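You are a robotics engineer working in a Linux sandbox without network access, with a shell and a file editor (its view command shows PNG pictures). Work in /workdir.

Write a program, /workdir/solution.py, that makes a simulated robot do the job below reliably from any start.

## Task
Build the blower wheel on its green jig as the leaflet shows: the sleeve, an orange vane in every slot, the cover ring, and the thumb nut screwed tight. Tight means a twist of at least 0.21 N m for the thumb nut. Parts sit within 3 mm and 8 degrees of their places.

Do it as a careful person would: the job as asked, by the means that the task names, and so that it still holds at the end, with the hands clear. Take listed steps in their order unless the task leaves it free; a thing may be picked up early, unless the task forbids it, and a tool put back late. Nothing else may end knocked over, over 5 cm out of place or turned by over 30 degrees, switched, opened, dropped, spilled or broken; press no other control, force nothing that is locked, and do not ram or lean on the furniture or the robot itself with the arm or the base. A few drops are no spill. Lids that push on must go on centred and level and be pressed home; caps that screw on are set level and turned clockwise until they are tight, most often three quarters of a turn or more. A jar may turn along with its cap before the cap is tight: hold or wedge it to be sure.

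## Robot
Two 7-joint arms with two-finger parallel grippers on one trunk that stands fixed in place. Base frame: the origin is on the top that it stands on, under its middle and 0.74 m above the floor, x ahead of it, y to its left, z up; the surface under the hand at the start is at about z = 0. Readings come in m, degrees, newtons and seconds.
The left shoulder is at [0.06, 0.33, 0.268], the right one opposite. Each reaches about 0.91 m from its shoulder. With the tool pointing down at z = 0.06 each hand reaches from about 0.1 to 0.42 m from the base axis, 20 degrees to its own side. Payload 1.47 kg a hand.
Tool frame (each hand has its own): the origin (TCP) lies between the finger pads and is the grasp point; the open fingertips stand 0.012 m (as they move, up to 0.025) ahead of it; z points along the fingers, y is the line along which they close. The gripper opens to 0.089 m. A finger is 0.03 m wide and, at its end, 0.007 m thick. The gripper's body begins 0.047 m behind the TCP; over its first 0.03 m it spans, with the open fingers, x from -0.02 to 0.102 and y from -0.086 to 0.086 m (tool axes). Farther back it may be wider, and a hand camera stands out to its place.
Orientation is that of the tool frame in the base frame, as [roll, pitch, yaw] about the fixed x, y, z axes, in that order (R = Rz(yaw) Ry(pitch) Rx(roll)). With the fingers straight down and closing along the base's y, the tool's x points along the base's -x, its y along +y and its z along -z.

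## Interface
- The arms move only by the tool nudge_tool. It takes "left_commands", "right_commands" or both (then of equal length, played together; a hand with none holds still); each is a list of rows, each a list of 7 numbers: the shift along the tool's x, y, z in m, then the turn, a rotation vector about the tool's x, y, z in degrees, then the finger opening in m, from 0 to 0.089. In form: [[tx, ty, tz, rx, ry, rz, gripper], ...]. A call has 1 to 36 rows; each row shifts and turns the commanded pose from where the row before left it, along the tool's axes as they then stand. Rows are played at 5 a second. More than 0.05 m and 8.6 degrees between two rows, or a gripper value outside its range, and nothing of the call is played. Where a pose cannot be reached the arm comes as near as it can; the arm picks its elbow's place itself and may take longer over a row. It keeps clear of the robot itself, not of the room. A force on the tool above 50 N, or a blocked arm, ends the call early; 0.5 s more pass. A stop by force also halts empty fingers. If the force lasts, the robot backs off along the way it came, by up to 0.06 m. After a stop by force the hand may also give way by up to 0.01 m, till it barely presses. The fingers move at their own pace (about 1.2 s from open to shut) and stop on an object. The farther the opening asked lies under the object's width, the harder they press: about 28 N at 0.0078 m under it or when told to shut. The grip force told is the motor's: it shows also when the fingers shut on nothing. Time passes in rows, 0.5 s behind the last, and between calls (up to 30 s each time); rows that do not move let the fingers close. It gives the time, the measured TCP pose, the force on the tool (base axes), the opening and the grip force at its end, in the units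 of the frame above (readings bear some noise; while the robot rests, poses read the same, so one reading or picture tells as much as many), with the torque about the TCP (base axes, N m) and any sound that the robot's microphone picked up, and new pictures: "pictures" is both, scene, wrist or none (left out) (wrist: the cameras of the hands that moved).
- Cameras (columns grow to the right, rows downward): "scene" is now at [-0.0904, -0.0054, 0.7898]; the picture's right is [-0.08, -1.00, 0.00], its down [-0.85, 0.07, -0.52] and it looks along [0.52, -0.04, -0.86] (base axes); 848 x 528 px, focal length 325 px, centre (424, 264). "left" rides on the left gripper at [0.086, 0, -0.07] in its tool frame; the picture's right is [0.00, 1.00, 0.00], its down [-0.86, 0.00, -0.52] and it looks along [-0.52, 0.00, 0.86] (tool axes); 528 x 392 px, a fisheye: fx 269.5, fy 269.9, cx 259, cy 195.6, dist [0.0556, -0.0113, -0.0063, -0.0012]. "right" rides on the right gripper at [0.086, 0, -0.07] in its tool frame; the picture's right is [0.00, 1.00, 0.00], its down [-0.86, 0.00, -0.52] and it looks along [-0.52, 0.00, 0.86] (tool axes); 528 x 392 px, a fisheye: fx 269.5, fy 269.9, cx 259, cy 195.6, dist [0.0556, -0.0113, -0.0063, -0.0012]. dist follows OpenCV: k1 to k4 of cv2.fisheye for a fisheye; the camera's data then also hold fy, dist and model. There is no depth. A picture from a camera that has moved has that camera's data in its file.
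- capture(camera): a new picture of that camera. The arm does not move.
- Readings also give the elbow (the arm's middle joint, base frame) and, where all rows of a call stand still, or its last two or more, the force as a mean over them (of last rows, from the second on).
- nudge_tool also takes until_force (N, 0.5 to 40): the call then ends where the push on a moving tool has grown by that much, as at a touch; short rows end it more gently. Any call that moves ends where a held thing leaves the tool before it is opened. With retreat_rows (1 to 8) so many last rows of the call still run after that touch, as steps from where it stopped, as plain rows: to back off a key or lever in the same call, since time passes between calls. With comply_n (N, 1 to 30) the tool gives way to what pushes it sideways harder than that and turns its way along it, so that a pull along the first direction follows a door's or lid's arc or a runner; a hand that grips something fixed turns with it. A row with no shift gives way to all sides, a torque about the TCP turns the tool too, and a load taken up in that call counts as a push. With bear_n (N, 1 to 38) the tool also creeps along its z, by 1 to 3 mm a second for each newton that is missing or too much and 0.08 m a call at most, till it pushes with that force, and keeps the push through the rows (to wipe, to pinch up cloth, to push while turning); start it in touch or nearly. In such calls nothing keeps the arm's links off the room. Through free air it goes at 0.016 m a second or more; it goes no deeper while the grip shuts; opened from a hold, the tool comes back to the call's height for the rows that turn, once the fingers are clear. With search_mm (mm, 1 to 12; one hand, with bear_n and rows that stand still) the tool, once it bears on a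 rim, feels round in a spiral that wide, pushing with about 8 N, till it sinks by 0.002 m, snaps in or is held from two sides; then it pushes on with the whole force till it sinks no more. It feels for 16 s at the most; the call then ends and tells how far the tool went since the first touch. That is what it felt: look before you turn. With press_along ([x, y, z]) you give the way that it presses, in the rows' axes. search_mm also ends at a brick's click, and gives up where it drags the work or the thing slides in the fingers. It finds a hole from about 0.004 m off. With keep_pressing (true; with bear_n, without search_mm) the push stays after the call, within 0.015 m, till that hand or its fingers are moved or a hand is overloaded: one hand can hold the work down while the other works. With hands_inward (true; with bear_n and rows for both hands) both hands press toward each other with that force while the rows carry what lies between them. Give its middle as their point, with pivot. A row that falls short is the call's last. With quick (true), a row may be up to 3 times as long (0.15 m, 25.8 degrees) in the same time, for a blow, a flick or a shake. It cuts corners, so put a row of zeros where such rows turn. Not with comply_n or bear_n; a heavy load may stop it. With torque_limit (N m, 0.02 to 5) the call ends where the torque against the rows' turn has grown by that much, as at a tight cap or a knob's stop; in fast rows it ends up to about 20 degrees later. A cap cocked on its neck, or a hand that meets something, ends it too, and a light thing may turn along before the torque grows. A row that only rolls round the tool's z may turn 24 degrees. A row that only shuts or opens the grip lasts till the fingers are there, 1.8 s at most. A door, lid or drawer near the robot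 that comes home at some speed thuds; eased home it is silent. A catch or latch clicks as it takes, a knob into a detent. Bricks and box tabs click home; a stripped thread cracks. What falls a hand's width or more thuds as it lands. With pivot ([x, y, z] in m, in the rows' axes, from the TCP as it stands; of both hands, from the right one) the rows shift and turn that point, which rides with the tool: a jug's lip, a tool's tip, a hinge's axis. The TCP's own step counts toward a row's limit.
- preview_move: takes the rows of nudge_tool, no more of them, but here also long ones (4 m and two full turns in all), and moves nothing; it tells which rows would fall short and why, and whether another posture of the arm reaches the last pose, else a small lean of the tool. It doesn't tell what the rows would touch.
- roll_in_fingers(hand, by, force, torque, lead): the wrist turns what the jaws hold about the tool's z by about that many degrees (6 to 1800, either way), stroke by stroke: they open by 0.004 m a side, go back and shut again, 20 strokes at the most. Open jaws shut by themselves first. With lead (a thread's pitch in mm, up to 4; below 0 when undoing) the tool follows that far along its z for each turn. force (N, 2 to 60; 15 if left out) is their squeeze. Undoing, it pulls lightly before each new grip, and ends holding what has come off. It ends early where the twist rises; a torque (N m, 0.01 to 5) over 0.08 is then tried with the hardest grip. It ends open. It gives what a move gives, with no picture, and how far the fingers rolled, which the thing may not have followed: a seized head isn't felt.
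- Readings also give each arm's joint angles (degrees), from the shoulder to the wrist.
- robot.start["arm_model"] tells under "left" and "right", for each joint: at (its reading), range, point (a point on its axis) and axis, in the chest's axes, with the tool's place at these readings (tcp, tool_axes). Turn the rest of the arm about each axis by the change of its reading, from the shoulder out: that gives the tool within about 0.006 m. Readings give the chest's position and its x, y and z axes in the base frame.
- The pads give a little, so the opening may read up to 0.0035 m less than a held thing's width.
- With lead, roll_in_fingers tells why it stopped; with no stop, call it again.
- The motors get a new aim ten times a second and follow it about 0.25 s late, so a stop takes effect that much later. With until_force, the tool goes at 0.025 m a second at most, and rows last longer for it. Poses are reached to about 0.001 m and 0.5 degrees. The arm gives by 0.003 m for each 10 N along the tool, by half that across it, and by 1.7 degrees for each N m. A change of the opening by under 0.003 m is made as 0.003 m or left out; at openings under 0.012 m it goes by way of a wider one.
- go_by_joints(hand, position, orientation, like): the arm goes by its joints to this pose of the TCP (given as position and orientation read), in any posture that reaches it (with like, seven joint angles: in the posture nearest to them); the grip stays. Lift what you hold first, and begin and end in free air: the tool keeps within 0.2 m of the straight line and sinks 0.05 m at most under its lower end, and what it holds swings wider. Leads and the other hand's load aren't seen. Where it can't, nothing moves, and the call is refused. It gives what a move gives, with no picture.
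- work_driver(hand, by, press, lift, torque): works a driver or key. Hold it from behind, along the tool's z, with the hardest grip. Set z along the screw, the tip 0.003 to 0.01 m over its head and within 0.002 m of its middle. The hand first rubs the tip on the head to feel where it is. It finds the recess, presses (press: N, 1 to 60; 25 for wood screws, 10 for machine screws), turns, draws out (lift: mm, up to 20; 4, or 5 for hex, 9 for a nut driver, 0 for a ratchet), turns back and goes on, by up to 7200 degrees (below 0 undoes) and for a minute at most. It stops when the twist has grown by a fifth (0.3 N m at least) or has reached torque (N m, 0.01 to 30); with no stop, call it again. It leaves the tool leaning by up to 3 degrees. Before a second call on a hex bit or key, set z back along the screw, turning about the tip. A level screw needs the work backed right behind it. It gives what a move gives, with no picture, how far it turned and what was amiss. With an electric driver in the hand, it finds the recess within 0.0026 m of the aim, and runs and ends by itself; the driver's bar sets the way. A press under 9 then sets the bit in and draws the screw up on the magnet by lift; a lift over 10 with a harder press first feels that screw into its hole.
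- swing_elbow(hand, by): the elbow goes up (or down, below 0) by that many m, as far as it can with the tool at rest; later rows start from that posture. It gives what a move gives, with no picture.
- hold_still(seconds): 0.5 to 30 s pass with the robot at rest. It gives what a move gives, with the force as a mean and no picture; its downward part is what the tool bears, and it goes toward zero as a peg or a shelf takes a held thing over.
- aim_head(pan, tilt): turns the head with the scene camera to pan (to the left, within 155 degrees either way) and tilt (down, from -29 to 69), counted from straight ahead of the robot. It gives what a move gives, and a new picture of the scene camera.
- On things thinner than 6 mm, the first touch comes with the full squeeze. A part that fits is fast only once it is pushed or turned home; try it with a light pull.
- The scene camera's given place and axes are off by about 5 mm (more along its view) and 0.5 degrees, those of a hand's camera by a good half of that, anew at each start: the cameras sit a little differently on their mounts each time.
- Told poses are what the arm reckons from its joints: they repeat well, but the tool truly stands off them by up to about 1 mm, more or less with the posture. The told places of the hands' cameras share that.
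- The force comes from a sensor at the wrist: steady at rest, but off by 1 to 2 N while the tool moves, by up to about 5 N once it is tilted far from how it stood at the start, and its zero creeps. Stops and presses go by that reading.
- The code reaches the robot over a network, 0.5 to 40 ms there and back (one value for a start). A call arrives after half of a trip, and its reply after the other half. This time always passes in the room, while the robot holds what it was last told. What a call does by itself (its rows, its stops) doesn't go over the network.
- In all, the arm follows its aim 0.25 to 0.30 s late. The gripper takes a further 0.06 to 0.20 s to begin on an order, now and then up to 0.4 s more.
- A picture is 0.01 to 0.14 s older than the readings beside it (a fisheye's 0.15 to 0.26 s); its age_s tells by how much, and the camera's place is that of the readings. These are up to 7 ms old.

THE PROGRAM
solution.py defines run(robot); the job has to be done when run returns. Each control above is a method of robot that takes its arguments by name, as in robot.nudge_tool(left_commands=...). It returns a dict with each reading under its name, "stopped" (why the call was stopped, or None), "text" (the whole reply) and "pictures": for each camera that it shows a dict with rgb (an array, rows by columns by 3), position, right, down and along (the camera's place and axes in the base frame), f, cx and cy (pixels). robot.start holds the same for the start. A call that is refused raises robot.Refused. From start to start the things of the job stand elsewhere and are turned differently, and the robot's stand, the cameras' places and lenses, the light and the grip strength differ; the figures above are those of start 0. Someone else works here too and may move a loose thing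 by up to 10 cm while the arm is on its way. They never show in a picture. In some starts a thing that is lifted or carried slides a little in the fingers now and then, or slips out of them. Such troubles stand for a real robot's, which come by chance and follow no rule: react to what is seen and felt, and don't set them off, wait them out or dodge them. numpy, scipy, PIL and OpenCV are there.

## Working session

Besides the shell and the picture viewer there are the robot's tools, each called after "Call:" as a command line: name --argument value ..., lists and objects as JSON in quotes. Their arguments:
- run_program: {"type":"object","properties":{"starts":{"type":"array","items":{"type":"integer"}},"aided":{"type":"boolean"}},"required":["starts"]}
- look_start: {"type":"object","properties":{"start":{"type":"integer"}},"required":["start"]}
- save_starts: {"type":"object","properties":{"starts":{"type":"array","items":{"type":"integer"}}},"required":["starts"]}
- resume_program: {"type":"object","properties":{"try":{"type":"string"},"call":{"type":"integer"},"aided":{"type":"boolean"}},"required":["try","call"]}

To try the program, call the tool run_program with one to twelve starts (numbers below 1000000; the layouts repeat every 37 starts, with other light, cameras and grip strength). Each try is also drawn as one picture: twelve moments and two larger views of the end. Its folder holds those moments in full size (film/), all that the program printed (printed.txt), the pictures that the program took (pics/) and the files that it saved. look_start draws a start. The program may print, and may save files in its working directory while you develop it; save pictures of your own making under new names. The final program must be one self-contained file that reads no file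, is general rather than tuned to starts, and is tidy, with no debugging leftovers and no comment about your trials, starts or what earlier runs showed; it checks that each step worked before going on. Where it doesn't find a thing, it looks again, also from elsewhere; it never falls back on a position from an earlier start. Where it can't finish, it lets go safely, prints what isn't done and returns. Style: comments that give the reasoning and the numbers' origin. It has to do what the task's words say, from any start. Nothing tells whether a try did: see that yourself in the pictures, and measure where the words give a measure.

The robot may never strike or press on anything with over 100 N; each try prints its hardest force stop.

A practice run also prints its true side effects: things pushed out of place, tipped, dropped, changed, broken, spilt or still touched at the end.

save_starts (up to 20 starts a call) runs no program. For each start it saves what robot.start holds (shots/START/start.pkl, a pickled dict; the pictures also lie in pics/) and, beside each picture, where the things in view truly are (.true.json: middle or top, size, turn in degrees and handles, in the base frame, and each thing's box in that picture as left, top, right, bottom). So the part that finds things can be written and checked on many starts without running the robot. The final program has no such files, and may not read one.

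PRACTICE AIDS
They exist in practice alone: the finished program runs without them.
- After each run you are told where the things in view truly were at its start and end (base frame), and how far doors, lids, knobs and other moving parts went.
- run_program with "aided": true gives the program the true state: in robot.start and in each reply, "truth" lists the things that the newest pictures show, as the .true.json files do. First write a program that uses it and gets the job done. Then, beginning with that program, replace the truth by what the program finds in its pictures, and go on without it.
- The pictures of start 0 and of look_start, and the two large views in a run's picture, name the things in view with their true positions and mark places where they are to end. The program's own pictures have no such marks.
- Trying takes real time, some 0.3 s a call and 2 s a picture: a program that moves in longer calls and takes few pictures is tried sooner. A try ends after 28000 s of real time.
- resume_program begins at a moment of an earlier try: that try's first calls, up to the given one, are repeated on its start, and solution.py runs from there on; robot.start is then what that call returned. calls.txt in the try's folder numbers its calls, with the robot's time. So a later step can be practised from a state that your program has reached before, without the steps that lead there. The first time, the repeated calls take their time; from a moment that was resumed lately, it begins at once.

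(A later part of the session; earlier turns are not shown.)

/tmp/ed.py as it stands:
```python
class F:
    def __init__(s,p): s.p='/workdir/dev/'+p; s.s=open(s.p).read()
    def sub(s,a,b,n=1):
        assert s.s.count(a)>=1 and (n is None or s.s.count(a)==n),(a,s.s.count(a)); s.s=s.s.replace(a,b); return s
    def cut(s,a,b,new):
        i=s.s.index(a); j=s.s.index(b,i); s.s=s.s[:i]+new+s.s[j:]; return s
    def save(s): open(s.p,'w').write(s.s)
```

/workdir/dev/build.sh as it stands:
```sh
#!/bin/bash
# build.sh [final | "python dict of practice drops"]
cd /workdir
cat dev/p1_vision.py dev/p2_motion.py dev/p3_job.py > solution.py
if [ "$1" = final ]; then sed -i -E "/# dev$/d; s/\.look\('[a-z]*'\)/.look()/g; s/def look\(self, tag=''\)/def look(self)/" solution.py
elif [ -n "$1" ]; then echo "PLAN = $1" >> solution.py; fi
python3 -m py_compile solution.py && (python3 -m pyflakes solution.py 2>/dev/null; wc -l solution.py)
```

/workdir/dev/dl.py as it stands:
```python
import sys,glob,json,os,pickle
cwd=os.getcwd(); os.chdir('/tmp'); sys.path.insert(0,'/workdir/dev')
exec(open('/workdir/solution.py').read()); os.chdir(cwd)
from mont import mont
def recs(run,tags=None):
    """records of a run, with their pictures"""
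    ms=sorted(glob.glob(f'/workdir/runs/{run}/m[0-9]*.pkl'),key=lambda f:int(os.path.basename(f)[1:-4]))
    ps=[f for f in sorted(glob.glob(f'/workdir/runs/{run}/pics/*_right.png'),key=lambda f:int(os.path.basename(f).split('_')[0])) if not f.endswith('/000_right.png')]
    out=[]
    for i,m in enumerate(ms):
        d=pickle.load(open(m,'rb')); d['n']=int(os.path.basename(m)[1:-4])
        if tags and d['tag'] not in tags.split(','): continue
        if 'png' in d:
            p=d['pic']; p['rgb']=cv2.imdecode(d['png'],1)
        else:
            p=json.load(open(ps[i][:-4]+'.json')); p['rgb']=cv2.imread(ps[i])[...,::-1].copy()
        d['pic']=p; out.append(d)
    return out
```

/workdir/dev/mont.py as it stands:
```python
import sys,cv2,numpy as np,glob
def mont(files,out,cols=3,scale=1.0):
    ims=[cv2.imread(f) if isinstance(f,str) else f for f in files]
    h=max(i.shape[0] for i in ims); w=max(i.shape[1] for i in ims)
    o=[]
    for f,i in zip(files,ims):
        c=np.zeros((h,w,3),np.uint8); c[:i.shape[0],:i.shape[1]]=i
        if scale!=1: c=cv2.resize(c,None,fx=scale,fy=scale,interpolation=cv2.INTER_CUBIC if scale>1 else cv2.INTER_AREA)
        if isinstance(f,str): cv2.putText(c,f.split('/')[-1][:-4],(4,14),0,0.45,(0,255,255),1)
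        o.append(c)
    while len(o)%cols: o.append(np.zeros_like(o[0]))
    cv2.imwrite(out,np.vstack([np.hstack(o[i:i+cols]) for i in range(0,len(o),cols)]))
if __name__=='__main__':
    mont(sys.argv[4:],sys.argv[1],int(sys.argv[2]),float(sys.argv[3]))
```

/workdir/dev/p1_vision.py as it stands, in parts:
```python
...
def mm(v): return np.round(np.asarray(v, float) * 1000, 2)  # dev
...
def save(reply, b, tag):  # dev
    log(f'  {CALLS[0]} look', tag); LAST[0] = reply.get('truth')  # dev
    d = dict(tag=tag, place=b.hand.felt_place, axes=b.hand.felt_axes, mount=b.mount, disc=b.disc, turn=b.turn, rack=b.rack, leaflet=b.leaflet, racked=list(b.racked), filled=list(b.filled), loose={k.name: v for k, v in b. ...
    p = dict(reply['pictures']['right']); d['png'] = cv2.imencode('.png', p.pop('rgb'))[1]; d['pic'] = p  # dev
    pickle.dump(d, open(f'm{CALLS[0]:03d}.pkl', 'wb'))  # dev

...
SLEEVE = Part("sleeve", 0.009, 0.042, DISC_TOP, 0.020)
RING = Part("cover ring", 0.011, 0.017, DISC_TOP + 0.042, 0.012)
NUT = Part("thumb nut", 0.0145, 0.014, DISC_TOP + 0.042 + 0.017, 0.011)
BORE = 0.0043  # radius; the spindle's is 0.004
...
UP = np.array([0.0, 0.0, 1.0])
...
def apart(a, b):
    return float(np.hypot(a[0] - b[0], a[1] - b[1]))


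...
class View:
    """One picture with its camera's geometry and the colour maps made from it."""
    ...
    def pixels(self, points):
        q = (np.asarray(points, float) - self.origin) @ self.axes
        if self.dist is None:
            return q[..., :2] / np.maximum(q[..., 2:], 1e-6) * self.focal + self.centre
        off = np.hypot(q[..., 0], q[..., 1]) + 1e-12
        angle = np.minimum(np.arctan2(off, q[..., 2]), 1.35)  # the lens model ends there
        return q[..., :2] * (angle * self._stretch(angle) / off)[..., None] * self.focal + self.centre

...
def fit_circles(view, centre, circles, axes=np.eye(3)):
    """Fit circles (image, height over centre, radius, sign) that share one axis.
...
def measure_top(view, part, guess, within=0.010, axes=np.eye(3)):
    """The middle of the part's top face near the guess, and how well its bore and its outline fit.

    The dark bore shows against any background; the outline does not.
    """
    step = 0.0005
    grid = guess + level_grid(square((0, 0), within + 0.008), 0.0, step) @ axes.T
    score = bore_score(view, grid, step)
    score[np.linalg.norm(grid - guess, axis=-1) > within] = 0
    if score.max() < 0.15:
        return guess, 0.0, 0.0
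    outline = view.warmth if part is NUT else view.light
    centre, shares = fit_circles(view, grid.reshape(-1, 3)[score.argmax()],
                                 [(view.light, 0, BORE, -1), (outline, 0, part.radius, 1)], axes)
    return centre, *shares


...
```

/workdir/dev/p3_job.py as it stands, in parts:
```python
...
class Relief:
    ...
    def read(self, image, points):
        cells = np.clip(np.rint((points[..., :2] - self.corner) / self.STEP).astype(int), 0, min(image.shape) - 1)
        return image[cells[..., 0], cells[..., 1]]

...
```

```bash
cd /workdir; ls -lt runs | head -8; ls -lt dev | head -6; tail -3 solution.py; cat /tmp/tu.py; cat dev/notes.sh; cat dev/rep.py
```

```text
total 640
drwxr-xr-x 4 agent agent  4096 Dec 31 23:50 052_start68
drwxr-xr-x 4 agent agent  4096 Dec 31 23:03 051_start68
drwxr-xr-x 4 agent agent  4096 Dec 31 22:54 051_start65
drwxr-xr-x 4 agent agent  4096 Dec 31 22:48 051_start56
drwxr-xr-x 4 agent agent  4096 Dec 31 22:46 051_start58
drwxr-xr-x 4 agent agent  4096 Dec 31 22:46 051_start60
drwxr-xr-x 4 agent agent  4096 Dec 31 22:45 051_start63
total 556
-rw-r--r-- 1 agent agent 37429 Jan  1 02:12 p1_vision.py
-rw-r--r-- 1 agent agent 56755 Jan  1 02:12 p3_job.py
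-rw-r--r-- 1 agent agent  8737 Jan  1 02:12 p2_motion.py
-rw-r--r-- 1 agent agent 37123 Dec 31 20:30 p1_v6.py
-rw-r--r-- 1 agent agent 54093 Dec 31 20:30 p3_job_v6.py
    builder.hand.follow([builder.hand.pose.at(max(builder.hand.place[2], 0.2))])
    builder.look('end')  # dev
PLAN = {}  # dev
import sys; sys.path.insert(0,'/workdir/dev')
from dl import *
import dl
from multiprocessing import Pool
def job(run):
    try: ds=recs(run,'round')
    except Exception: return []
    out=[]; i=0; seen=[]
    while i<len(ds)-2:
        g=ds[i:i+3]; d=g[0]
        if g[2]['n']-g[0]['n']>10 or max(apart(x['place'],d['place']) for x in g)>0.01: i+=1; continue
        i+=3
        for part in (SLEEVE,NUT):
            T=[t for x in g for t in (x.get('truth') or []) if part.name in t['name']]
            if not T or part.name in d['loose']: continue
            t=T[0]; c=np.array(t['centre'])
            if apart(c,d['place'])>0.06 or apart(c,d['disc'])<0.004 or any(np.linalg.norm(c-s)<0.004 for s in seen): continue
            seen.append(c); V=[View(x['pic'],x['mount']) for x in g]; near=at_height(c+[0.008,0.008,0],0.014) if part is NUT else at_height(d['place'],0.042)
            top=fit_upright(V,part,near); up=t['tilt']<6 or (part is SLEEVE and t['tilt']>174)
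            s=f"{run[:3]}:{run[9:]}{part.name[0]} z{c[2]*1000:.0f}t{t['tilt']}"
            if top is not None: s+=f" up{np.linalg.norm(top-part.height/2*UP-c)*1000:.1f}"+' WRONG'*(not up)
            elif up: s+=' MISSED'
            if part is NUT and top is None:
                B=fit_fallen_nut(V,near); s+=f" f{np.linalg.norm(B[0].middle-c)*1000:.1f}" if B else ' NOFIT'
            if part is NUT or up or top is not None: out.append(s)
    return out
print(*sum(Pool(2).map(job,[os.path.basename(f) for f in sorted(glob.glob('/workdir/runs/04[24]*')+glob.glob('/workdir/runs/036*')+glob.glob('/workdir/runs/051*'))]),[]),sep='; ')
#!/bin/bash
for f in $(ls -d /workdir/runs/$1_start* | sort -t t -k3 -n); do echo "== ${f##*_}"; grep -E "^(NOTE|TRUE|TROUBLE|CRASH)" $f/log.txt | sed -E 's/NOTE //; s/ +/ /g; s/\[ /[/g; s/ \]/]/g' | grep -v -E "^(dev$|racked|$2#)" | cut -c1-${3:-170} | tail -${4:-60}; done
import sys,glob,re
# short report of the logs of one run
n=lambda s:[float(x) for x in re.findall(r'-?\d+\.?\d*(?:e-?\d+)?',s)]
for f in sorted(glob.glob(f'/workdir/runs/{sys.argv[1]}_start*/log.txt'),key=lambda f:int(f.split('start')[1].split('/')[0])):
    L=open(f).read().split('\n'); out=[]; pv=0; vane=False
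    for l in L:
        t=l.split()
        if not t: continue
        if t[0]=='corner':
            y,z=n(l)[:2]
            if abs(y)>0.001 or abs(z)>0.0029: out.append(f'c({y*1000:.1f},{z*1000:.1f})')
        elif t[0]=='VANE': vane=True
        elif t[0]=='searched':
            z=n(l)[2]; out[-1]+='s' if abs(z)<1 else f's{-z:.0f}'
        elif t[0]=='sunk':
            d=None if t[1]=='None' else (n(l)[1]-z if 0 else n(l)[1])
            if d is None or d>-0.004: out.append(f'<sunk {d}>')
        elif t[0]=='shift':
            g=n(l); vane=False
            if max(map(abs,g[:2]))>1.2 or g[3]<0.6: out.append(f'[h{g[0]:.1f},{g[1]:.1f} fit{g[3]:.1f}]')
        elif t[0]=='left': out.append(('v' if abs(float(t[1]))<1 else f'v{float(t[1]):.0f}') if vane else f'L{float(t[1]):.1f}')
        elif t[0]=='rolled':
            if t[1]!='None': out.append('R'+('!' if 'torque asked' in l else l[10:60])+l.split('left')[-1].split()[0])
        elif t[0]=='preview:': pv+=1
        elif t[0] in('TROUBLE','NOTE'): out.append('<'+l.strip().replace('NOTE ','')[:70]+'>')
        elif t[0]=='sight' and (n(l)[-2]<=0.4 or sum(n(l)[-2:])<=0.75): out.append('<lost '+t[1]+'>')
    print(f.split('/')[-2].split('start')[1]+':',' '.join(out),f'pv{pv}' if pv else '')
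```

```bash
cd /workdir; cat dev/dl.py; cat > /tmp/t66.py <<'E'
import sys; sys.path.insert(0,'/workdir/dev')
from dl import *
ds=recs('051_start66','round')
for i,d in enumerate(ds):
    T=[t for t in (d.get('truth') or []) if 'sleeve' in t['name']]
    if T and T[0]['centre'][2]>0.04:
        c=np.array(T[0]['centre']); v=View(d['pic'],d['mount']); top=c+0.021*UP
        print(i,d['n'],mm(c),T[0]['tilt'],mm(d['disc']),mm(d['place']),[np.round(x,2) if np.ndim(x)==0 else mm(x-top) for x in measure_top(v,SLEEVE,top,0.012)], np.round(fit_circles(v,top,[(v.light,0,BORE,-1),(v.steel,0,0.009,1)])[1],2), v.pixels(top).round())
E
python3 /tmp/t66.py | head -12
```

```text
import sys,glob,json,os,pickle
cwd=os.getcwd(); os.chdir('/tmp'); sys.path.insert(0,'/workdir/dev')
exec(open('/workdir/solution.py').read()); os.chdir(cwd)
from mont import mont
def recs(run,tags=None):
    """records of a run, with their pictures"""
    ms=sorted(glob.glob(f'/workdir/runs/{run}/m[0-9]*.pkl'),key=lambda f:int(os.path.basename(f)[1:-4]))
    ps=[f for f in sorted(glob.glob(f'/workdir/runs/{run}/pics/*_right.png'),key=lambda f:int(os.path.basename(f).split('_')[0])) if not f.endswith('/000_right.png')]
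    out=[]
    for i,m in enumerate(ms):
        d=pickle.load(open(m,'rb')); d['n']=int(os.path.basename(m)[1:-4])
        if tags and d['tag'] not in tags.split(','): continue
        if 'png' in d:
            p=d['pic']; p['rgb']=cv2.imdecode(d['png'],1)
        else:
            p=json.load(open(ps[i][:-4]+'.json')); p['rgb']=cv2.imread(ps[i])[...,::-1].copy()
        d['pic']=p; out.append(d)
    return out
0 46 [270. -89.  46.] 0 [ 274.7  -125.07   25.  ] [253.6 -64.2 164.7] [array([-1.07, -0.34,  0.  ]), np.float64(1.0), np.float64(0.52)] [1.   0.98] [225. 199.]
1 49 [270. -89.  46.] 0 [ 274.7  -125.07   25.  ] [253.9 -64.3 165.2] [array([-0.62, -0.57,  0.  ]), np.float64(1.0), np.float64(0.6)] [1.   0.68] [290. 186.]
2 52 [270. -89.  46.] 0 [ 274.7  -125.07   25.  ] [253.5 -64.6 165.1] [array([-0.51, -0.75,  0.  ]), np.float64(1.0), np.float64(0.33)] [1.   0.88] [248. 135.]
3 55 [270. -89.  46.] 0 [ 274.7  -125.07   25.  ] [406.7 -86.  164.3] [array([-1.17, -0.52,  0.  ]), np.float64(0.78), np.float64(1.0)] [0.77 0.98] [416. 200.]
4 58 [270. -89.  46.] 0 [ 274.7  -125.07   25.  ] [406.1 -85.2 165.6] [array([-0.19, -0.4 ,  0.  ]), np.float64(0.6), np.float64(0.63)] [0.65 0.57] [178. 278.]
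5 61 [270. -89.  46.] 0 [ 274.7  -125.07   25.  ] [407.  -85.6 165.1] [array([-0.45, -0.52,  0.  ]), np.float64(0.77), np.float64(0.53)] [0.78 0.53] [138.   7.]
6 64 [270. -89.  46.] 0 [ 274.7  -125.07   25.  ] [398.6 -34.5 165.1] [array([-0.36, -0.63,  0.  ]), np.float64(1.0), np.float64(0.67)] [1.   0.92] [98. 47.]
7 67 [270. -89.  46.] 0 [ 274.7  -125.07   25.  ] [398.4 -34.1 164.9] [array([-0.65, -0.58,  0.  ]), np.float64(0.57), np.float64(0.57)] [0.7  0.58] [211. 292.]
8 70 [270. -89.  46.] 0 [ 274.7  -125.07   25.  ] [398.3 -34.1 164.8] [array([-0.93, -1.07,  0.  ]), np.float64(0.97), np.float64(0.97)] [0.97 0.97] [431. 159.]
9 73 [270. -89.  46.] 0 [ 274.7  -125.07   25.  ] [394.9 -13.3 165.5] [array([-0.88, -0.8 ,  0.  ]), np.float64(0.95), np.float64(1.0)] [0.95 1.  ] [440. 140.]
10 76 [270. -89.  46.] 0 [ 274.7  -125.07   25.  ] [394.9 -13.3 165.2] [array([-0.27, -0.36,  0.  ]), np.float64(0.58), np.float64(0.55)] [0.75 0.6 ] [225. 299.]
11 79 [270. -89.  46.] 0 [ 274.7  -125.07   25.  ] [395.4 -13.3 165. ] [array([-0.38, -0.32,  0.  ]), np.float64(1.0), np.float64(0.58)] [1.   0.97] [82. 60.]Traceback (most recent call last):
  File "/tmp/t66.py", line 8, in <module>
    print(i,d['n'],mm(c),T[0]['tilt'],mm(d['disc']),mm(d['place']),[np.round(x,2) if np.ndim(x)==0 else mm(x-top) for x in measure_top(v,SLEEVE,top,0.012)], np.round(fit_circles(v,top,[(v.light,0,BORE,-1),(v.steel,0,0.009,1)])[1],2), v.pixels(top).round())
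    ~~~~~^^^^^^^^^^^^^^^^^^^^^^^^^^^^^^^^^^^^^^^^^^^^^^^^^^^^^^^^^^^^^^^^^^^^^^^^^^^^^^^^^^^^^^^^^^^^^^^^^^^^^^^^^^^^^^^^^^^^^^^^^^^^^^^^^^^^^^^^^^^^^^^^^^^^^^^^^^^^^^^^^^^^^^^^^^^^^^^^^^^^^^^^^^^^^^^^^^^^^^^^^^^^^^^^^^^^^^^^^^^^^^^^^^^^^^^^^^^^^^^^^^^^^^^
BrokenPipeError: [Errno 32] Broken pipe
```

```bash
cd /workdir; cat > /tmp/t67.py <<'E'
import sys; sys.path.insert(0,'/workdir/dev')
from dl import *
from multiprocessing import Pool
def job(run):
    out=[]
    try: ds=recs(run,'hover,down,survey')
    except Exception: return []
    for d in ds[:7]:
        T=[t for t in (d.get('truth') or []) if 'sleeve' in t['name']]
        if not T or T[0]['tilt']>3 or T[0]['centre'][2]>0.03 or d['disc'] is None: continue
        c=np.array(T[0]['centre']); top=c+0.021*UP
        if apart(c,d['place'])>0.03: continue
        v=View(d['pic'],d['mount'])
        a=fit_circles(v,top,[(v.light,0,BORE,-1),(v.light,0,0.009,1)]); b=fit_circles(v,top,[(v.light,0,BORE,-1),(v.steel,0,0.009,1)])
        out.append((a[1][1],b[1][1],1000*np.linalg.norm(a[0]-b[0])))
    return out
r=np.array(sum(Pool(2).map(job,[os.path.basename(f) for f in sorted(glob.glob('/workdir/runs/04[24]*')+glob.glob('/workdir/runs/036*')+glob.glob('/workdir/runs/051*'))]),[]))
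print(len(r)); print(np.percentile(r,[0,5,25,50,75,100],axis=0).round(2))
E
python3 /tmp/t67.py
```

```text
85
[[0.37 0.35 0.  ]
 [0.89 0.85 0.  ]
 [0.97 0.97 0.  ]
 [1.   1.   0.  ]
 [1.   1.   0.01]
 [1.   1.   0.15]]
```

```bash
cd /workdir; python3 - <<'E'
exec(open('/tmp/ed.py').read())
F('p1_vision.py').sub("    outline = view.warmth if part is NUT else view.light\n","    outline = {SLEEVE: view.steel, RING: view.light, NUT: view.warmth}[part]\n").save()
E
dev/build.sh; time python3 /tmp/tu.py
```

```text
1913 solution.py
036:3s z21t0 up0.2; 042:41s z21t0 up0.4; 042:41s z37t0 MISSED; 042:41t z89t0 up0.4; 042:52s z21t0 up0.5; 042:52s z37t0 MISSED; 042:52t z89t0 up0.2; 042:55t z7t0 up1.2; 042:57t z7t180 f1.5; 042:57t z7t180 f0.9; 042:59s z37t0 MISSED; 042:59t z89t0 up0.5; 042:62s z21t0 up0.7; 042:62t z7t180 f0.2; 044:46t z7t0 up1.6; 044:46t z7t180 f0.8; 044:50t z13t0 up1.2; 044:53t z36t164 f7.6; 051:58t z21t90 f3.5; 051:60t z12t45 f2.4; 051:60t z7t0 up1.3; 051:65t z7t0 up1.1; 051:66s z46t0 up1.0; 051:68t z35t29 f3.9; 051:68t z7t0 up1.2
real	0m21.247s
user	0m34.786s
sys	0m1.391s
```

```bash
cd /workdir; dev/build.sh "{'vane':2,'sleeve':1,'cover ring':1,'thumb nut':1}"
```

```text
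1914 solution.py
```

Call:
run_program --starts '[58,66,68,69,70,71]' --aided true

```text
start 58: the program ran to its end; ended at 2235 s after 897 calls; force stops 0; side effects: none; picture: runs/053_start58/film.png
truly, at the start (base frame, m): orange vane middle [0.234, -0.313, 0.027], turned 0.0 degrees; orange vane middle [0.234, -0.351, 0.027], turned 0.0 degrees; orange vane middle [0.234, -0.389, 0.027], turned 0.0 degrees; orange vane middle [0.234, -0.427, 0.027], turned 0.0 degrees; orange vane middle [0.29, -0.313, 0.027], turned 0.0 degrees; orange vane middle [0.29, -0.351, 0.027], turned 0.0 degrees; orange vane middle [0.29, -0.389, 0.027], turned 0.0 degrees; orange vane middle [0.29, -0.427, 0.027], turned 0.0 degrees; orange vane middle [0.346, -0.313, 0.027], turned 0.0 degrees; orange vane middle [0.346, -0.351, 0.027], turned 0.0 degrees; orange vane middle [0.346, -0.389, 0.027], turned 0.0 degrees; orange vane middle [0.346, -0.427, 0.027], turned 0.0 degrees; spacer sleeve middle [0.111, -0.144, 0.021], turned 175.0 degrees; cover ring middle [0.293, 0.029, 0.009], turned -82.0 degrees; thumb nut middle [0.42, -0.417, 0.007], turned 89.0 degrees; leaflet middle [0.526, -0.1, 0.133], turned -98.0 degrees
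truly, at the end (base frame, m): orange vane middle [0.327, -0.148, 0.046], turned 62.0 degrees; orange vane middle [0.306, -0.126, 0.046], turned 93.0 degrees; orange vane middle [0.226, -0.144, 0.046], turned 2.0 degrees; orange vane middle [0.244, -0.224, 0.046], turned 93.0 degrees; orange vane middle [0.272, -0.233, 0.046], turned -58.0 degrees; orange vane middle [0.301, -0.226, 0.046], turned -28.0 degrees; orange vane middle [0.324, -0.206, 0.046], turned -178.0 degrees; orange vane middle [0.333, -0.177, 0.046], turned 32.0 degrees; orange vane middle [0.278, -0.117, 0.046], turned 123.0 degrees; orange vane middle [0.249, -0.124, 0.046], turned -27.0 degrees; orange vane middle [0.217, -0.172, 0.046], turned 32.0 degrees; orange vane middle [0.224, -0.201, 0.046], turned 62.0 degrees; spacer sleeve middle [0.275, -0.175, 0.046], turned 146.0 degrees; cover ring middle [0.275, -0.175, 0.075], turned -92.0 degrees; thumb nut middle [0.275, -0.175, 0.091], turned 177.0 degrees; wheel disc middle [0.275, -0.175, 0.053], turned -93.0 degrees
Trouble: dev.
Trouble: dev.
Trouble: dev.
Trouble: a vane does not go into its slot.
Trouble: it slipped out of the fingers.
Trouble: it slipped out of the fingers.
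Trouble: dev.
Trouble: dev.
Trouble: the thumb nut is no longer where it was seen.
The wheel is built and the thumb nut is tight.

start 66: the program ran to its end; ended at 1402 s after 594 calls; force stops 0; side effects: none; picture: runs/053_start66/film.png
truly, at the start (base frame, m): orange vane middle [0.234, -0.263, 0.027], turned 0.0 degrees; orange vane middle [0.234, -0.301, 0.027], turned 0.0 degrees; orange vane middle [0.234, -0.339, 0.027], turned 0.0 degrees; orange vane middle [0.234, -0.377, 0.027], turned 0.0 degrees; orange vane middle [0.29, -0.263, 0.027], turned 0.0 degrees; orange vane middle [0.29, -0.301, 0.027], turned 0.0 degrees; orange vane middle [0.29, -0.339, 0.027], turned 0.0 degrees; orange vane middle [0.29, -0.377, 0.027], turned 0.0 degrees; orange vane middle [0.346, -0.263, 0.027], turned 0.0 degrees; orange vane middle [0.346, -0.301, 0.027], turned 0.0 degrees; orange vane middle [0.346, -0.339, 0.027], turned 0.0 degrees; orange vane middle [0.346, -0.377, 0.027], turned 0.0 degrees; spacer sleeve middle [0.129, 0.103, 0.021], turned -41.0 degrees; cover ring middle [0.303, 0.129, 0.009], turned 176.0 degrees; thumb nut middle [0.466, -0.385, 0.007], turned 120.0 degrees; hanger spine middle [0.385, -0.55, 0.015], turned 0.0 degrees
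truly, at the end (base frame, m): orange vane middle [0.225, -0.155, 0.046], turned 66.0 degrees; orange vane middle [0.303, -0.074, 0.046], turned 96.0 degrees; orange vane middle [0.325, -0.095, 0.046], turned 66.0 degrees; orange vane middle [0.245, -0.075, 0.046], turned -24.0 degrees; orange vane middle [0.333, -0.124, 0.046], turned 36.0 degrees; orange vane middle [0.305, -0.175, 0.046], turned -24.0 degrees; orange vane middle [0.276, -0.183, 0.046], turned -54.0 degrees; orange vane middle [0.326, -0.153, 0.046], turned -174.0 degrees; orange vane middle [0.247, -0.175, 0.046], turned 96.0 degrees; orange vane middle [0.225, -0.097, 0.046], turned 6.0 degrees; orange vane middle [0.274, -0.067, 0.046], turned 127.0 degrees; orange vane middle [0.217, -0.126, 0.046], turned 36.0 degrees; spacer sleeve middle [0.275, -0.125, 0.046], turned -6.0 degrees; cover ring middle [0.275, -0.125, 0.075], turned 152.0 degrees; thumb nut middle [0.275, -0.125, 0.091], turned -98.0 degrees; wheel disc middle [0.275, -0.125, 0.053], turned -89.0 degrees
Trouble: dev.
Trouble: dev.
Trouble: dev.
Trouble: dev.
Trouble: dev.
The wheel is built and the thumb nut is tight.

start 68: the program ran to its end; ended at 1658 s after 708 calls; force stops 0; side effects: none; picture: runs/053_start68/film.png
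truly, at the start (base frame, m): orange vane middle [0.234, -0.363, 0.027], turned 0.0 degrees; orange vane middle [0.234, -0.401, 0.027], turned 0.0 degrees; orange vane middle [0.234, -0.439, 0.027], turned 0.0 degrees; orange vane middle [0.234, -0.477, 0.027], turned 0.0 degrees; orange vane middle [0.29, -0.363, 0.027], turned 0.0 degrees; orange vane middle [0.29, -0.401, 0.027], turned 0.0 degrees; orange vane middle [0.29, -0.439, 0.027], turned 0.0 degrees; orange vane middle [0.29, -0.477, 0.027], turned 0.0 degrees; orange vane middle [0.346, -0.363, 0.027], turned 0.0 degrees; orange vane middle [0.346, -0.401, 0.027], turned 0.0 degrees; orange vane middle [0.346, -0.439, 0.027], turned 0.0 degrees; orange vane middle [0.346, -0.477, 0.027], turned 0.0 degrees; spacer sleeve middle [0.387, -0.402, 0.021], turned 109.0 degrees; cover ring middle [0.336, -0.002, 0.009], turned 168.0 degrees; thumb nut middle [0.409, -0.327, 0.007], turned 110.0 degrees; leaflet middle [0.57, -0.187, 0.133], turned -88.0 degrees
truly, at the end (base frame, m): orange vane middle [0.325, -0.195, 0.046], turned -114.0 degrees; orange vane middle [0.245, -0.176, 0.046], turned -24.0 degrees; orange vane middle [0.217, -0.226, 0.046], turned 36.0 degrees; orange vane middle [0.326, -0.253, 0.046], turned 6.0 degrees; orange vane middle [0.276, -0.283, 0.046], turned -54.0 degrees; orange vane middle [0.305, -0.275, 0.046], turned 157.0 degrees; orange vane middle [0.333, -0.224, 0.046], turned 36.0 degrees; orange vane middle [0.274, -0.167, 0.046], turned 126.0 degrees; orange vane middle [0.303, -0.174, 0.046], turned 96.0 degrees; orange vane middle [0.224, -0.197, 0.046], turned 6.0 degrees; orange vane middle [0.226, -0.255, 0.046], turned 66.0 degrees; orange vane middle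 [0.247, -0.276, 0.046], turned 96.0 degrees; spacer sleeve middle [0.275, -0.225, 0.046], turned 74.0 degrees; cover ring middle [0.275, -0.226, 0.075], turned 147.0 degrees; thumb nut middle [0.275, -0.225, 0.091], turned 2.0 degrees; wheel disc middle [0.275, -0.225, 0.053], turned -89.0 degrees
Trouble: dev.
Trouble: dev.
Trouble: dev.
Trouble: dev.
Trouble: dev.
The wheel is built and the thumb nut is tight.

start 69: the program ran to its end; ended at 2040 s after 1005 calls; force stops 0; side effects: none; picture: runs/053_start69/film.png
truly, at the start (base frame, m): orange vane middle [0.234, -0.313, 0.027], turned 0.0 degrees; orange vane middle [0.234, -0.351, 0.027], turned 0.0 degrees; orange vane middle [0.234, -0.389, 0.027], turned 0.0 degrees; orange vane middle [0.234, -0.427, 0.027], turned 0.0 degrees; orange vane middle [0.29, -0.313, 0.027], turned 0.0 degrees; orange vane middle [0.29, -0.351, 0.027], turned 0.0 degrees; orange vane middle [0.29, -0.389, 0.027], turned 0.0 degrees; orange vane middle [0.29, -0.427, 0.027], turned 0.0 degrees; orange vane middle [0.346, -0.313, 0.027], turned 0.0 degrees; orange vane middle [0.346, -0.351, 0.027], turned 0.0 degrees; orange vane middle [0.346, -0.389, 0.027], turned 0.0 degrees; orange vane middle [0.346, -0.427, 0.027], turned 0.0 degrees; spacer sleeve middle [0.403, -0.354, 0.021], turned -162.0 degrees; cover ring middle [0.304, 0.011, 0.009], turned 108.0 degrees; thumb nut middle [0.249, -0.487, 0.007], turned 121.0 degrees; leaflet middle [0.54, -0.159, 0.133], turned -89.0 degrees
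truly, at the end (base frame, m): orange vane middle [0.326, -0.146, 0.046], turned 65.0 degrees; orange vane middle [0.304, -0.125, 0.046], turned 95.0 degrees; orange vane middle [0.225, -0.146, 0.046], turned 5.0 degrees; orange vane middle [0.246, -0.225, 0.046], turned 95.0 degrees; orange vane middle [0.275, -0.233, 0.046], turned -55.0 degrees; orange vane middle [0.304, -0.225, 0.046], turned -25.0 degrees; orange vane middle [0.325, -0.204, 0.046], turned 5.0 degrees; orange vane middle [0.333, -0.175, 0.046], turned 34.0 degrees; orange vane middle [0.276, -0.117, 0.046], turned 125.0 degrees; orange vane middle [0.247, -0.125, 0.046], turned -25.0 degrees; orange vane middle [0.217, -0.174, 0.046], turned 34.0 degrees; orange vane middle [0.224, -0.203, 0.046], turned 65.0 degrees; spacer sleeve middle [0.275, -0.175, 0.046], turned -66.0 degrees; cover ring middle [0.276, -0.175, 0.076], turned 30.0 degrees; thumb nut middle [0.332, -0.277, 0.007], turned -126.0 degrees; wheel disc middle [0.275, -0.175, 0.053], turned -90.0 degrees
Trouble: dev.
Trouble: dev.
Trouble: it slipped out of the fingers.
Trouble: 0.0968 is not a number from 0 to 0.089.
Trouble: it slipped out of the fingers.
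Trouble: it slipped out of the fingers.
Trouble: it slipped out of the fingers.
Trouble: it slipped out of the fingers.
Trouble: dev.
Trouble: dev.
Trouble: the fingers meet something on their way round the thumb nut.
Trouble: the fingers meet something on their way round the thumb nut.
Trouble: the fingers meet something on their way round the thumb nut.
Trouble: the fingers meet something on their way round the thumb nut.
Trouble: the fingers meet something on their way round the thumb nut.
Trouble: the fingers meet something on their way round the thumb nut.
Trouble: the fingers meet something on their way round the thumb nut.
Given up because the fingers meet something on their way round the thumb nut. Not done: screwing the thumb nut tight.

start 70: the program ran to its end; ended at 1822 s after 737 calls; force stops 0; side effects: none; picture: runs/053_start70/film.png
truly, at the start (base frame, m): orange vane middle [0.234, -0.313, 0.027], turned 0.0 degrees; orange vane middle [0.234, -0.351, 0.027], turned 0.0 degrees; orange vane middle [0.234, -0.389, 0.027], turned 0.0 degrees; orange vane middle [0.234, -0.427, 0.027], turned 0.0 degrees; orange vane middle [0.29, -0.313, 0.027], turned 0.0 degrees; orange vane middle [0.29, -0.351, 0.027], turned 0.0 degrees; orange vane middle [0.29, -0.389, 0.027], turned 0.0 degrees; orange vane middle [0.29, -0.427, 0.027], turned 0.0 degrees; orange vane middle [0.346, -0.313, 0.027], turned 0.0 degrees; orange vane middle [0.346, -0.351, 0.027], turned 0.0 degrees; orange vane middle [0.346, -0.389, 0.027], turned 0.0 degrees; orange vane middle [0.346, -0.427, 0.027], turned 0.0 degrees; spacer sleeve middle [0.41, -0.125, 0.021], turned -94.0 degrees; cover ring middle [0.351, 0.038, 0.009], turned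 104.0 degrees; thumb nut middle [0.405, -0.187, 0.007], turned 35.0 degrees; leaflet middle [0.579, -0.163, 0.133], turned -90.0 degrees
truly, at the end (base frame, m): orange vane middle [0.325, -0.145, 0.046], turned 67.0 degrees; orange vane middle [0.303, -0.124, 0.046], turned 97.0 degrees; orange vane middle [0.224, -0.147, 0.046], turned 7.0 degrees; orange vane middle [0.247, -0.226, 0.046], turned 96.0 degrees; orange vane middle [0.276, -0.233, 0.046], turned -53.0 degrees; orange vane middle [0.305, -0.224, 0.046], turned 156.0 degrees; orange vane middle [0.326, -0.203, 0.046], turned 6.0 degrees; orange vane middle [0.333, -0.173, 0.046], turned 36.0 degrees; orange vane middle [0.274, -0.117, 0.046], turned 126.0 degrees; orange vane middle [0.245, -0.126, 0.046], turned -23.0 degrees; orange vane middle [0.217, -0.176, 0.046], turned -144.0 degrees; orange vane middle [0.226, -0.205, 0.046], turned 66.0 degrees; spacer sleeve middle [0.275, -0.175, 0.046], turned -102.0 degrees; cover ring middle [0.275, -0.175, 0.075], turned 151.0 degrees; thumb nut middle [0.275, -0.175, 0.091], turned 38.0 degrees; wheel disc middle [0.275, -0.175, 0.053], turned -88.0 degrees
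Trouble: dev.
Trouble: dev.
Trouble: it slipped out of the fingers.
Trouble: it slipped out of the fingers.
Trouble: dev.
Trouble: a vane does not go into its slot.
Trouble: dev.
Trouble: dev.
The wheel is built and the thumb nut is tight.

start 71: the program ran to its end; ended at 1532 s after 626 calls; force stops 0; side effects: none; picture: runs/053_start71/film.png
truly, at the start (base frame, m): orange vane middle [0.234, -0.313, 0.027], turned 0.0 degrees; orange vane middle [0.234, -0.351, 0.027], turned 0.0 degrees; orange vane middle [0.234, -0.389, 0.027], turned 0.0 degrees; orange vane middle [0.234, -0.427, 0.027], turned 0.0 degrees; orange vane middle [0.29, -0.313, 0.027], turned 0.0 degrees; orange vane middle [0.29, -0.351, 0.027], turned 0.0 degrees; orange vane middle [0.29, -0.389, 0.027], turned 0.0 degrees; orange vane middle [0.29, -0.427, 0.027], turned 0.0 degrees; orange vane middle [0.346, -0.313, 0.027], turned 0.0 degrees; orange vane middle [0.346, -0.351, 0.027], turned 0.0 degrees; orange vane middle [0.346, -0.389, 0.027], turned 0.0 degrees; orange vane middle [0.346, -0.427, 0.027], turned 0.0 degrees; spacer sleeve middle [0.172, -0.192, 0.021], turned -2.0 degrees; cover ring middle [0.378, 0.005, 0.009], turned 170.0 degrees; thumb nut middle [0.429, -0.125, 0.007], turned 69.0 degrees; leaflet middle [0.581, -0.169, 0.133], turned -90.0 degrees
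truly, at the end (base frame, m): orange vane middle [0.326, -0.148, 0.046], turned 64.0 degrees; orange vane middle [0.217, -0.174, 0.046], turned 34.0 degrees; orange vane middle [0.226, -0.145, 0.046], turned 4.0 degrees; orange vane middle [0.245, -0.224, 0.046], turned 94.0 degrees; orange vane middle [0.274, -0.233, 0.046], turned -57.0 degrees; orange vane middle [0.303, -0.226, 0.046], turned -26.0 degrees; orange vane middle [0.325, -0.205, 0.046], turned 4.0 degrees; orange vane middle [0.333, -0.177, 0.046], turned 34.0 degrees; orange vane middle [0.277, -0.117, 0.046], turned 124.0 degrees; orange vane middle [0.248, -0.124, 0.046], turned -26.0 degrees; orange vane middle [0.305, -0.126, 0.046], turned 94.0 degrees; orange vane middle [0.224, -0.203, 0.046], turned 64.0 degrees; spacer sleeve middle [0.275, -0.175, 0.046], turned -123.0 degrees; cover ring middle [0.275, -0.175, 0.075], turned 147.0 degrees; thumb nut middle [0.275, -0.175, 0.091], turned 16.0 degrees; wheel disc middle [0.275, -0.175, 0.053], turned -91.0 degrees
Trouble: dev.
Trouble: dev.
Trouble: dev.
Trouble: the fingers shut on nothing.
Trouble: it slipped out of the fingers.
Trouble: dev.
Trouble: dev.
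The wheel is built and the thumb nut is tight.
```

```bash
cd /workdir; grep -n -E "^(NOTE|TRUE|TROUBLE|CRASH)" runs/053_start69/log.txt | sed -E 's/NOTE //; s/ +/ /g' | cut -c1-170 | head -90
```

```text
36:dev drop 6 [ 388.5 -310. 165.3] 0.0
37:TROUBLE dev
47:spots [[289.0, -314.0], [244.0, -458.0], [565.0, -461.0], [315.0, -19.0], [315.0, 17.0]]
54:TRUE [([533.0, -449.0, 8.0], 26.0, 90)]
55:sleeve [ 206.86 -375.76 9.92] 68 [-0.05 0.19 0.15 0.06]
62:TRUE [([533.0, -449.0, 8.0], 26.0, 90)]
63:sleeve [ 280.81 -375.24 12.45] 8 [0.12 0.12 0.02 0.02]
70:TRUE [([533.0, -449.0, 8.0], 26.0, 90)]
71:sleeve [ 532.87 -449.02 8.78] 117 [0.46 0.5 0.48 0.47]
76:pinch ready ax 0 lean 0 roll 0 op 30.0 short -0.88 beyond 1.5
84:vise 0.0164 [-0.4 -0.2 1. ]
93:regrip 0.0164 [0.9 0.5 0.2]
147:dev drop 3 [ 303.5 -226. 81.6] 0.002
148:TROUBLE dev
170:racked 10 filled 1
177:spots [[376.0, -257.0], [256.0, -482.0]]
184:TRUE []
185:fit [ 374.33 -258.71 22.83] len [ 0. -0.01 1. ] n [ 0.19 -0.98 -0.01] 0.99 0.95 [122, 38, 120]
190:pinch ax 1 lean -15 roll 0 op 14.0 short -0.26 beyond 0.0
206:TRUE [([387.0, -255.0, 1.0], 124.0, 90)]
207:fit [ 386.71 -255.16 1.71] len [0.83 0.56 0. ] n [ 0.01 -0.02 1. ] 1.0 0.95 [150, 184, 188]
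212:pinch ready ax 0 lean -15 roll 0 op 38.0 short 0.39 beyond 2.37
219:vise 0.002 [-0.7 -0.3 1.5]
250:TROUBLE it slipped out of the fingers
257:TROUBLE 0.0968 is not a number from 0 to 0.089
274:racked 9 filled 2
281:spots [[292.0, -386.0], [268.0, -431.0], [244.0, -488.0]]
288:TRUE []
289:fit [ 294.3 -379.85 29.48] len [-0. -0.01 -1. ] n [-0.03 1. -0.01] 0.95 1.0 [120, 114, 132]
294:pinch ax 1 lean 15 roll 0 op 14.0 short 0.59 beyond 0.0
309:TRUE [([378.0, -272.0, 1.0], -145.0, 90)]
310:fit [ 377.95 -272.45 1.11] len [-0.58 0.81 0.01] n [-0.02 -0.03 1. ] 1.0 0.96 [202, 180, 144]
315:pinch ready ax 0 lean -15 roll 0 op 38.0 short 0.03 beyond 2.37
319:TROUBLE it slipped out of the fingers
336:racked 9 filled 2
343:spots [[421.0, -347.0]]
350:TRUE [([419.0, -355.0, 1.0], -47.0, 90)]
351:fit [ 419.1 -354.81 1.2 ] len [ 0.73 0.69 -0.02] n [ 0.04 -0.01 1. ] 1.0 0.96 [176, 198, 174]
356:pinch ready ax 0 lean -15 roll 0 op 38.0 short 0.43 beyond 2.37
361:TROUBLE it slipped out of the fingers
378:racked 9 filled 2
385:spots [[424.0, -119.0], [250.0, -482.0]]
392:TRUE [([426.0, -114.0, 1.0], 0.0, 90)]
393:fit [ 425.06 -114.04 1.17] len [ 0. 1. -0.01] n [0.04 0.01 1. ] 1.0 0.95 [184, 196, 150]
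398:pinch ax 2 lean -24 roll 0 op 54.0 short 0.41 beyond 4.62
402:TROUBLE it slipped out of the fingers
419:racked 9 filled 2
426:spots [[400.0, -263.0], [244.0, -491.0]]
433:TRUE [([400.0, -266.0, 1.0], -1.0, 90)]
434:fit [ 399.37 -266.13 1.46] len [ 0.03 1. -0. ] n [-0.04 0. 1. ] 1.0 0.95 [192, 166, 166]
439:pinch ready ax 0 lean -15 roll 0 op 38.0 short 0.18 beyond 2.37
443:TROUBLE it slipped out of the fingers
460:racked 9 filled 2
467:spots [[379.0, -185.0], [274.0, -299.0], [253.0, -479.0]]
474:TRUE [([382.0, -190.0, 5.0], 31.0, 97)]
475:fit [ 381.46 -190.41 5.68] len [-0.5 0.86 0.12] n [ 0.18 -0.04 0.98] 0.98 0.98 [166, 162, 190]
480:pinch ax 0 lean -15 roll -8 op 38.0 short 0.17 beyond 2.37
495:TRUE [([374.0, -259.0, 3.0], 58.0, 96)]
496:fit [ 373.99 -258.92 3.53] len [ 0.84 -0.53 -0.11] n [ 0.1 -0.05 0.99] 1.0 0.97 [182, 198, 176]
501:pinch ax 0 lean -15 roll 0 op 38.0 short 0.41 beyond 2.37
516:TRUE [([374.0, -259.0, 3.0], -122.0, 84)]
517:fit [ 374.28 -259.22 3.93] len [-0.84 0.53 0.1 ] n [ 0.1 -0.03 0.99] 1.0 0.97 [174, 202, 182]
522:pinch ax 0 lean -15 roll 0 op 38.0 short 0.19 beyond 2.37
537:TRUE [([375.0, -260.0, 3.0], 13.0, 94)]
538:fit [ 375. -259.79 3.98] len [-0.22 0.97 0.08] n [ 0.06 -0.07 1. ] 0.99 0.97 [178, 152, 184]
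543:pinch ready ax 0 lean -15 roll 0 op 38.0 short 0.12 beyond 2.37
551:vise 0.002 [-1. -0.6 0.8]
762:dev drop 36 [ 274.9 -174.6 105.1] 0.022
763:TROUBLE dev
773:spots []
780:ring [ 275.22 -174.76 83.67] 1.0 [-0. 1.] 0.29 [0.0, 0.42, 0.0]
781:TRUE [([275.0, -175.0, 76.0], 31.0, 0)]
785:spokes 1.0 [([275.0, -175.0, 76.0], 31.0, 0)]
797:dev drop 17 [ 284.9 -192.9 165.7] 0.0
798:TROUBLE dev
804:top 96.3
817:spots [[331.0, -275.0], [331.0, -277.0]]
824:upright [ 331.72 -276.85 14.06] [(0.9, 0.97), (0.75, 0.98), (0.73, 0.98)]
825:TRUE [([332.0, -277.0, 7.0], -126.0, 0)]
830:spokes 2.1 [([276.0, -175.0, 76.0], 32.0, 0)]
840:spokes -0.0 [([276.0, -175.0, 76.0], 30.0, 0)]
846:TROUBLE the fingers meet something on their way round the thumb nut
853:top 96.2
866:spots [[332.0, -277.0], [334.0, -278.0]]
873:upright [ 331.68 -276.99 13.35] [(0.83, 0.97), (0.77, 0.98), (0.78, 0.92)]
874:TRUE [([332.0, -277.0, 7.0], -126.0, 0)]
879:spokes 0.3 [([276.0, -175.0, 76.0], 30.0, 0)]
885:TROUBLE the fingers meet something on their way round the thumb nut
892:top 96.3
905:spots [[331.0, -275.0], [332.0, -277.0]]
```

```bash
cd /workdir; tail -32 runs/053_start69/log.txt | cut -c1-230; cat /tmp/sel.py
```

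```text
  976 t=1993 p=[ 274.6 -175.3  112.2] y=36 l=0 e=[-0.1 -0.1 -0. ] F=[ 0.   0.9 -1. ] T=[-0.12  0.    0.  ] op=0.0196 q7=18.1 
  977 t=1997 p=[350.1  30.5 250.3] y=0 l=0 e=[0.1 0.5 0.3] F=[-0.1  0.9 -1. ] T=[-0.12 -0.02  0.  ] op=0.0888 q7=51.7 
  978 look survey
  979 t=2000 p=[ 350.  -189.9  250.2] y=0 l=0 e=[0.  0.1 0.2] F=[ 0.   0.8 -1.1] T=[-0.1   0.   -0.01] op=0.0888 q7=41.8 
  980 look survey
  981 t=2003 p=[ 349.8 -400.   250. ] y=0 l=0 e=[-0.2  0.   0. ] F=[-0.1  1.3 -0.8] T=[-0.18 -0.01  0.  ] op=0.0888 q7=18.9 
  982 look survey
thumb nut [(4.27, 1.34, np.float64(332.0), np.float64(-278.0)), (4.27, 1.57, np.float64(332.0), np.float64(-277.0)), (4.27, 1.36, np.float64(332.0), np.float64(-277.0))]
NOTE spots [[332.0, -277.0], [331.0, -278.0]]
  984 t=2009 p=[ 332.4 -276.7  164.5] y=126 l=0 e=[ 0.3  0.2 -0.5] F=[ 0.   0.6 -1. ] T=[-0.08  0.    0.  ] op=0.0888 q7=-70.0 
  985 look round
  987 t=2014 p=[ 332.9 -276.9  165.1] y=11 l=0 e=[ 0.8 -0.   0.1] F=[ 0.   1.1 -1.2] T=[-0.16  0.01  0.  ] op=0.0888 q7=29.0 
  988 look round
  990 t=2019 p=[ 332.6 -277.3  165.2] y=-104 l=0 e=[ 0.5 -0.4  0.2] F=[-0.1  1.1 -0.9] T=[-0.16 -0.01  0.  ] op=0.0888 q7=128.2 
  991 look round
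NOTE upright [ 331.74 -277.12   13.56] [(0.97, 0.88), (0.85, 1.0), (0.9, 0.97)]
TRUE [([332.0, -277.0, 7.0], -126.0, 0)]
  993 t=2025 p=[ 274.2 -175.5  144.7] y=36 l=0 e=[-0.6 -0.3 -0.3] F=[-0.2  1.  -0.9] T=[-0.14 -0.03 -0.01] op=0.0888 q7=24.5 
  994 t=2026 p=[ 274.6 -174.8  144.8] y=36 l=0 e=[-0.2  0.4 -0.2] F=[-0.1  1.1 -1. ] T=[-0.15  0.   -0.01] op=0.0888 q7=24.5 
  995 t=2028 p=[ 274.6 -174.8  144.7] y=36 l=0 e=[-0.2  0.4 -0.3] F=[-0.3  1.  -1.1] T=[-0.15 -0.04 -0.01] op=0.0601 q7=24.5 
  996 look spokes
NOTE spokes 0.2 [([276.0, -175.0, 76.0], 30.0, 0)]
  998 t=2033 p=[ 331.7 -277.5   87.5] y=-60 l=0 e=[-0.  -0.4 -0.1] F=[ 0.   1.1 -1. ] T=[-0.16  0.    0.01] op=0.0408 q7=88.8 
  999 look hover
   sight thumb nut [ 331.74 -277.12   13.56] [-0.03  0.02  0.  ] 1.0 0.97
  1000 t=2033 p=[ 331.7 -276.7   77.5] y=-60 l=0 e=[-0.   0.4 -0.1] F=[ 0.   1.1 -1. ] T=[-0.15  0.01  0.  ] op=0.0408 q7=88.6 
  1001 t=2037 p=[ 332.6 -276.4   30. ] y=-60 l=0 e=[0.9 0.7 2.4] F=[ 0.2  1.7 -0.3] T=[-0.2   0.01  0.  ] op=0.0408 q7=86.0 stopped in row 13 (right hand): the force on the tool changed by as much as was asked; the commanded pose 
TROUBLE the fingers meet something on their way round the thumb nut
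  1002 t=2038 p=[ 331.9 -276.9   29.9] y=-60 l=-0 e=[-0.7 -0.5 -0.1] F=[-0.3  1.2 -0.6] T=[-0.16 -0.04  0.  ] op=0.0488 q7=86.0 
  1003 t=2040 p=[ 331.8 -277.   164.6] y=-60 l=-0 e=[-0.8 -0.6 -0.4] F=[ 0.2  1.1 -1.4] T=[-0.15  0.05 -0.01] op=0.0488 q7=89.8 
  1004 t=2040 p=[ 332.5 -277.   200.5] y=-60 l=-0 e=[-0.1 -0.6  0.5] F=[-0.1  1.1 -1.2] T=[-0.14  0.   -0.01] op=0.0488 q7=89.1 
  1005 look end
import sys; sys.path.insert(0,'/workdir/dev')
from dl import *
# sel.py scale cols run:tag:first:count[:x0,x1,y0,y1] ...
sc=float(sys.argv[1]); ims=[]
for a in sys.argv[3:]:
    run,tag,first,count,*box=a.split(':'); x0,x1,y0,y1=map(int,box[0].split(',')) if box else (0,528,0,392)
    ds=recs(run,tag); ds=ds[int(first):][:int(count)] if int(first)<0 else [d for d in ds if d['n']>=int(first)][:int(count)]
    for d in ds:
        im=cv2.resize(d['pic']['rgb'][y0:y1,x0:x1,::-1],None,fx=sc,fy=sc,interpolation=cv2.INTER_CUBIC if sc>=1 else cv2.INTER_AREA)
        cv2.putText(im,f"{run.split('start')[1]}:{d['n']} {d['tag']}",(3,13),0,0.45,(0,255,255),1); ims.append(im)
mont(ims,'/tmp/m.png',int(sys.argv[2])); print(len(ims))
```

```bash
cd /workdir; python3 /tmp/sel.py 1 2 053_start69:hover:-1:1 053_start69:round:-1:1
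```

```text
2
```

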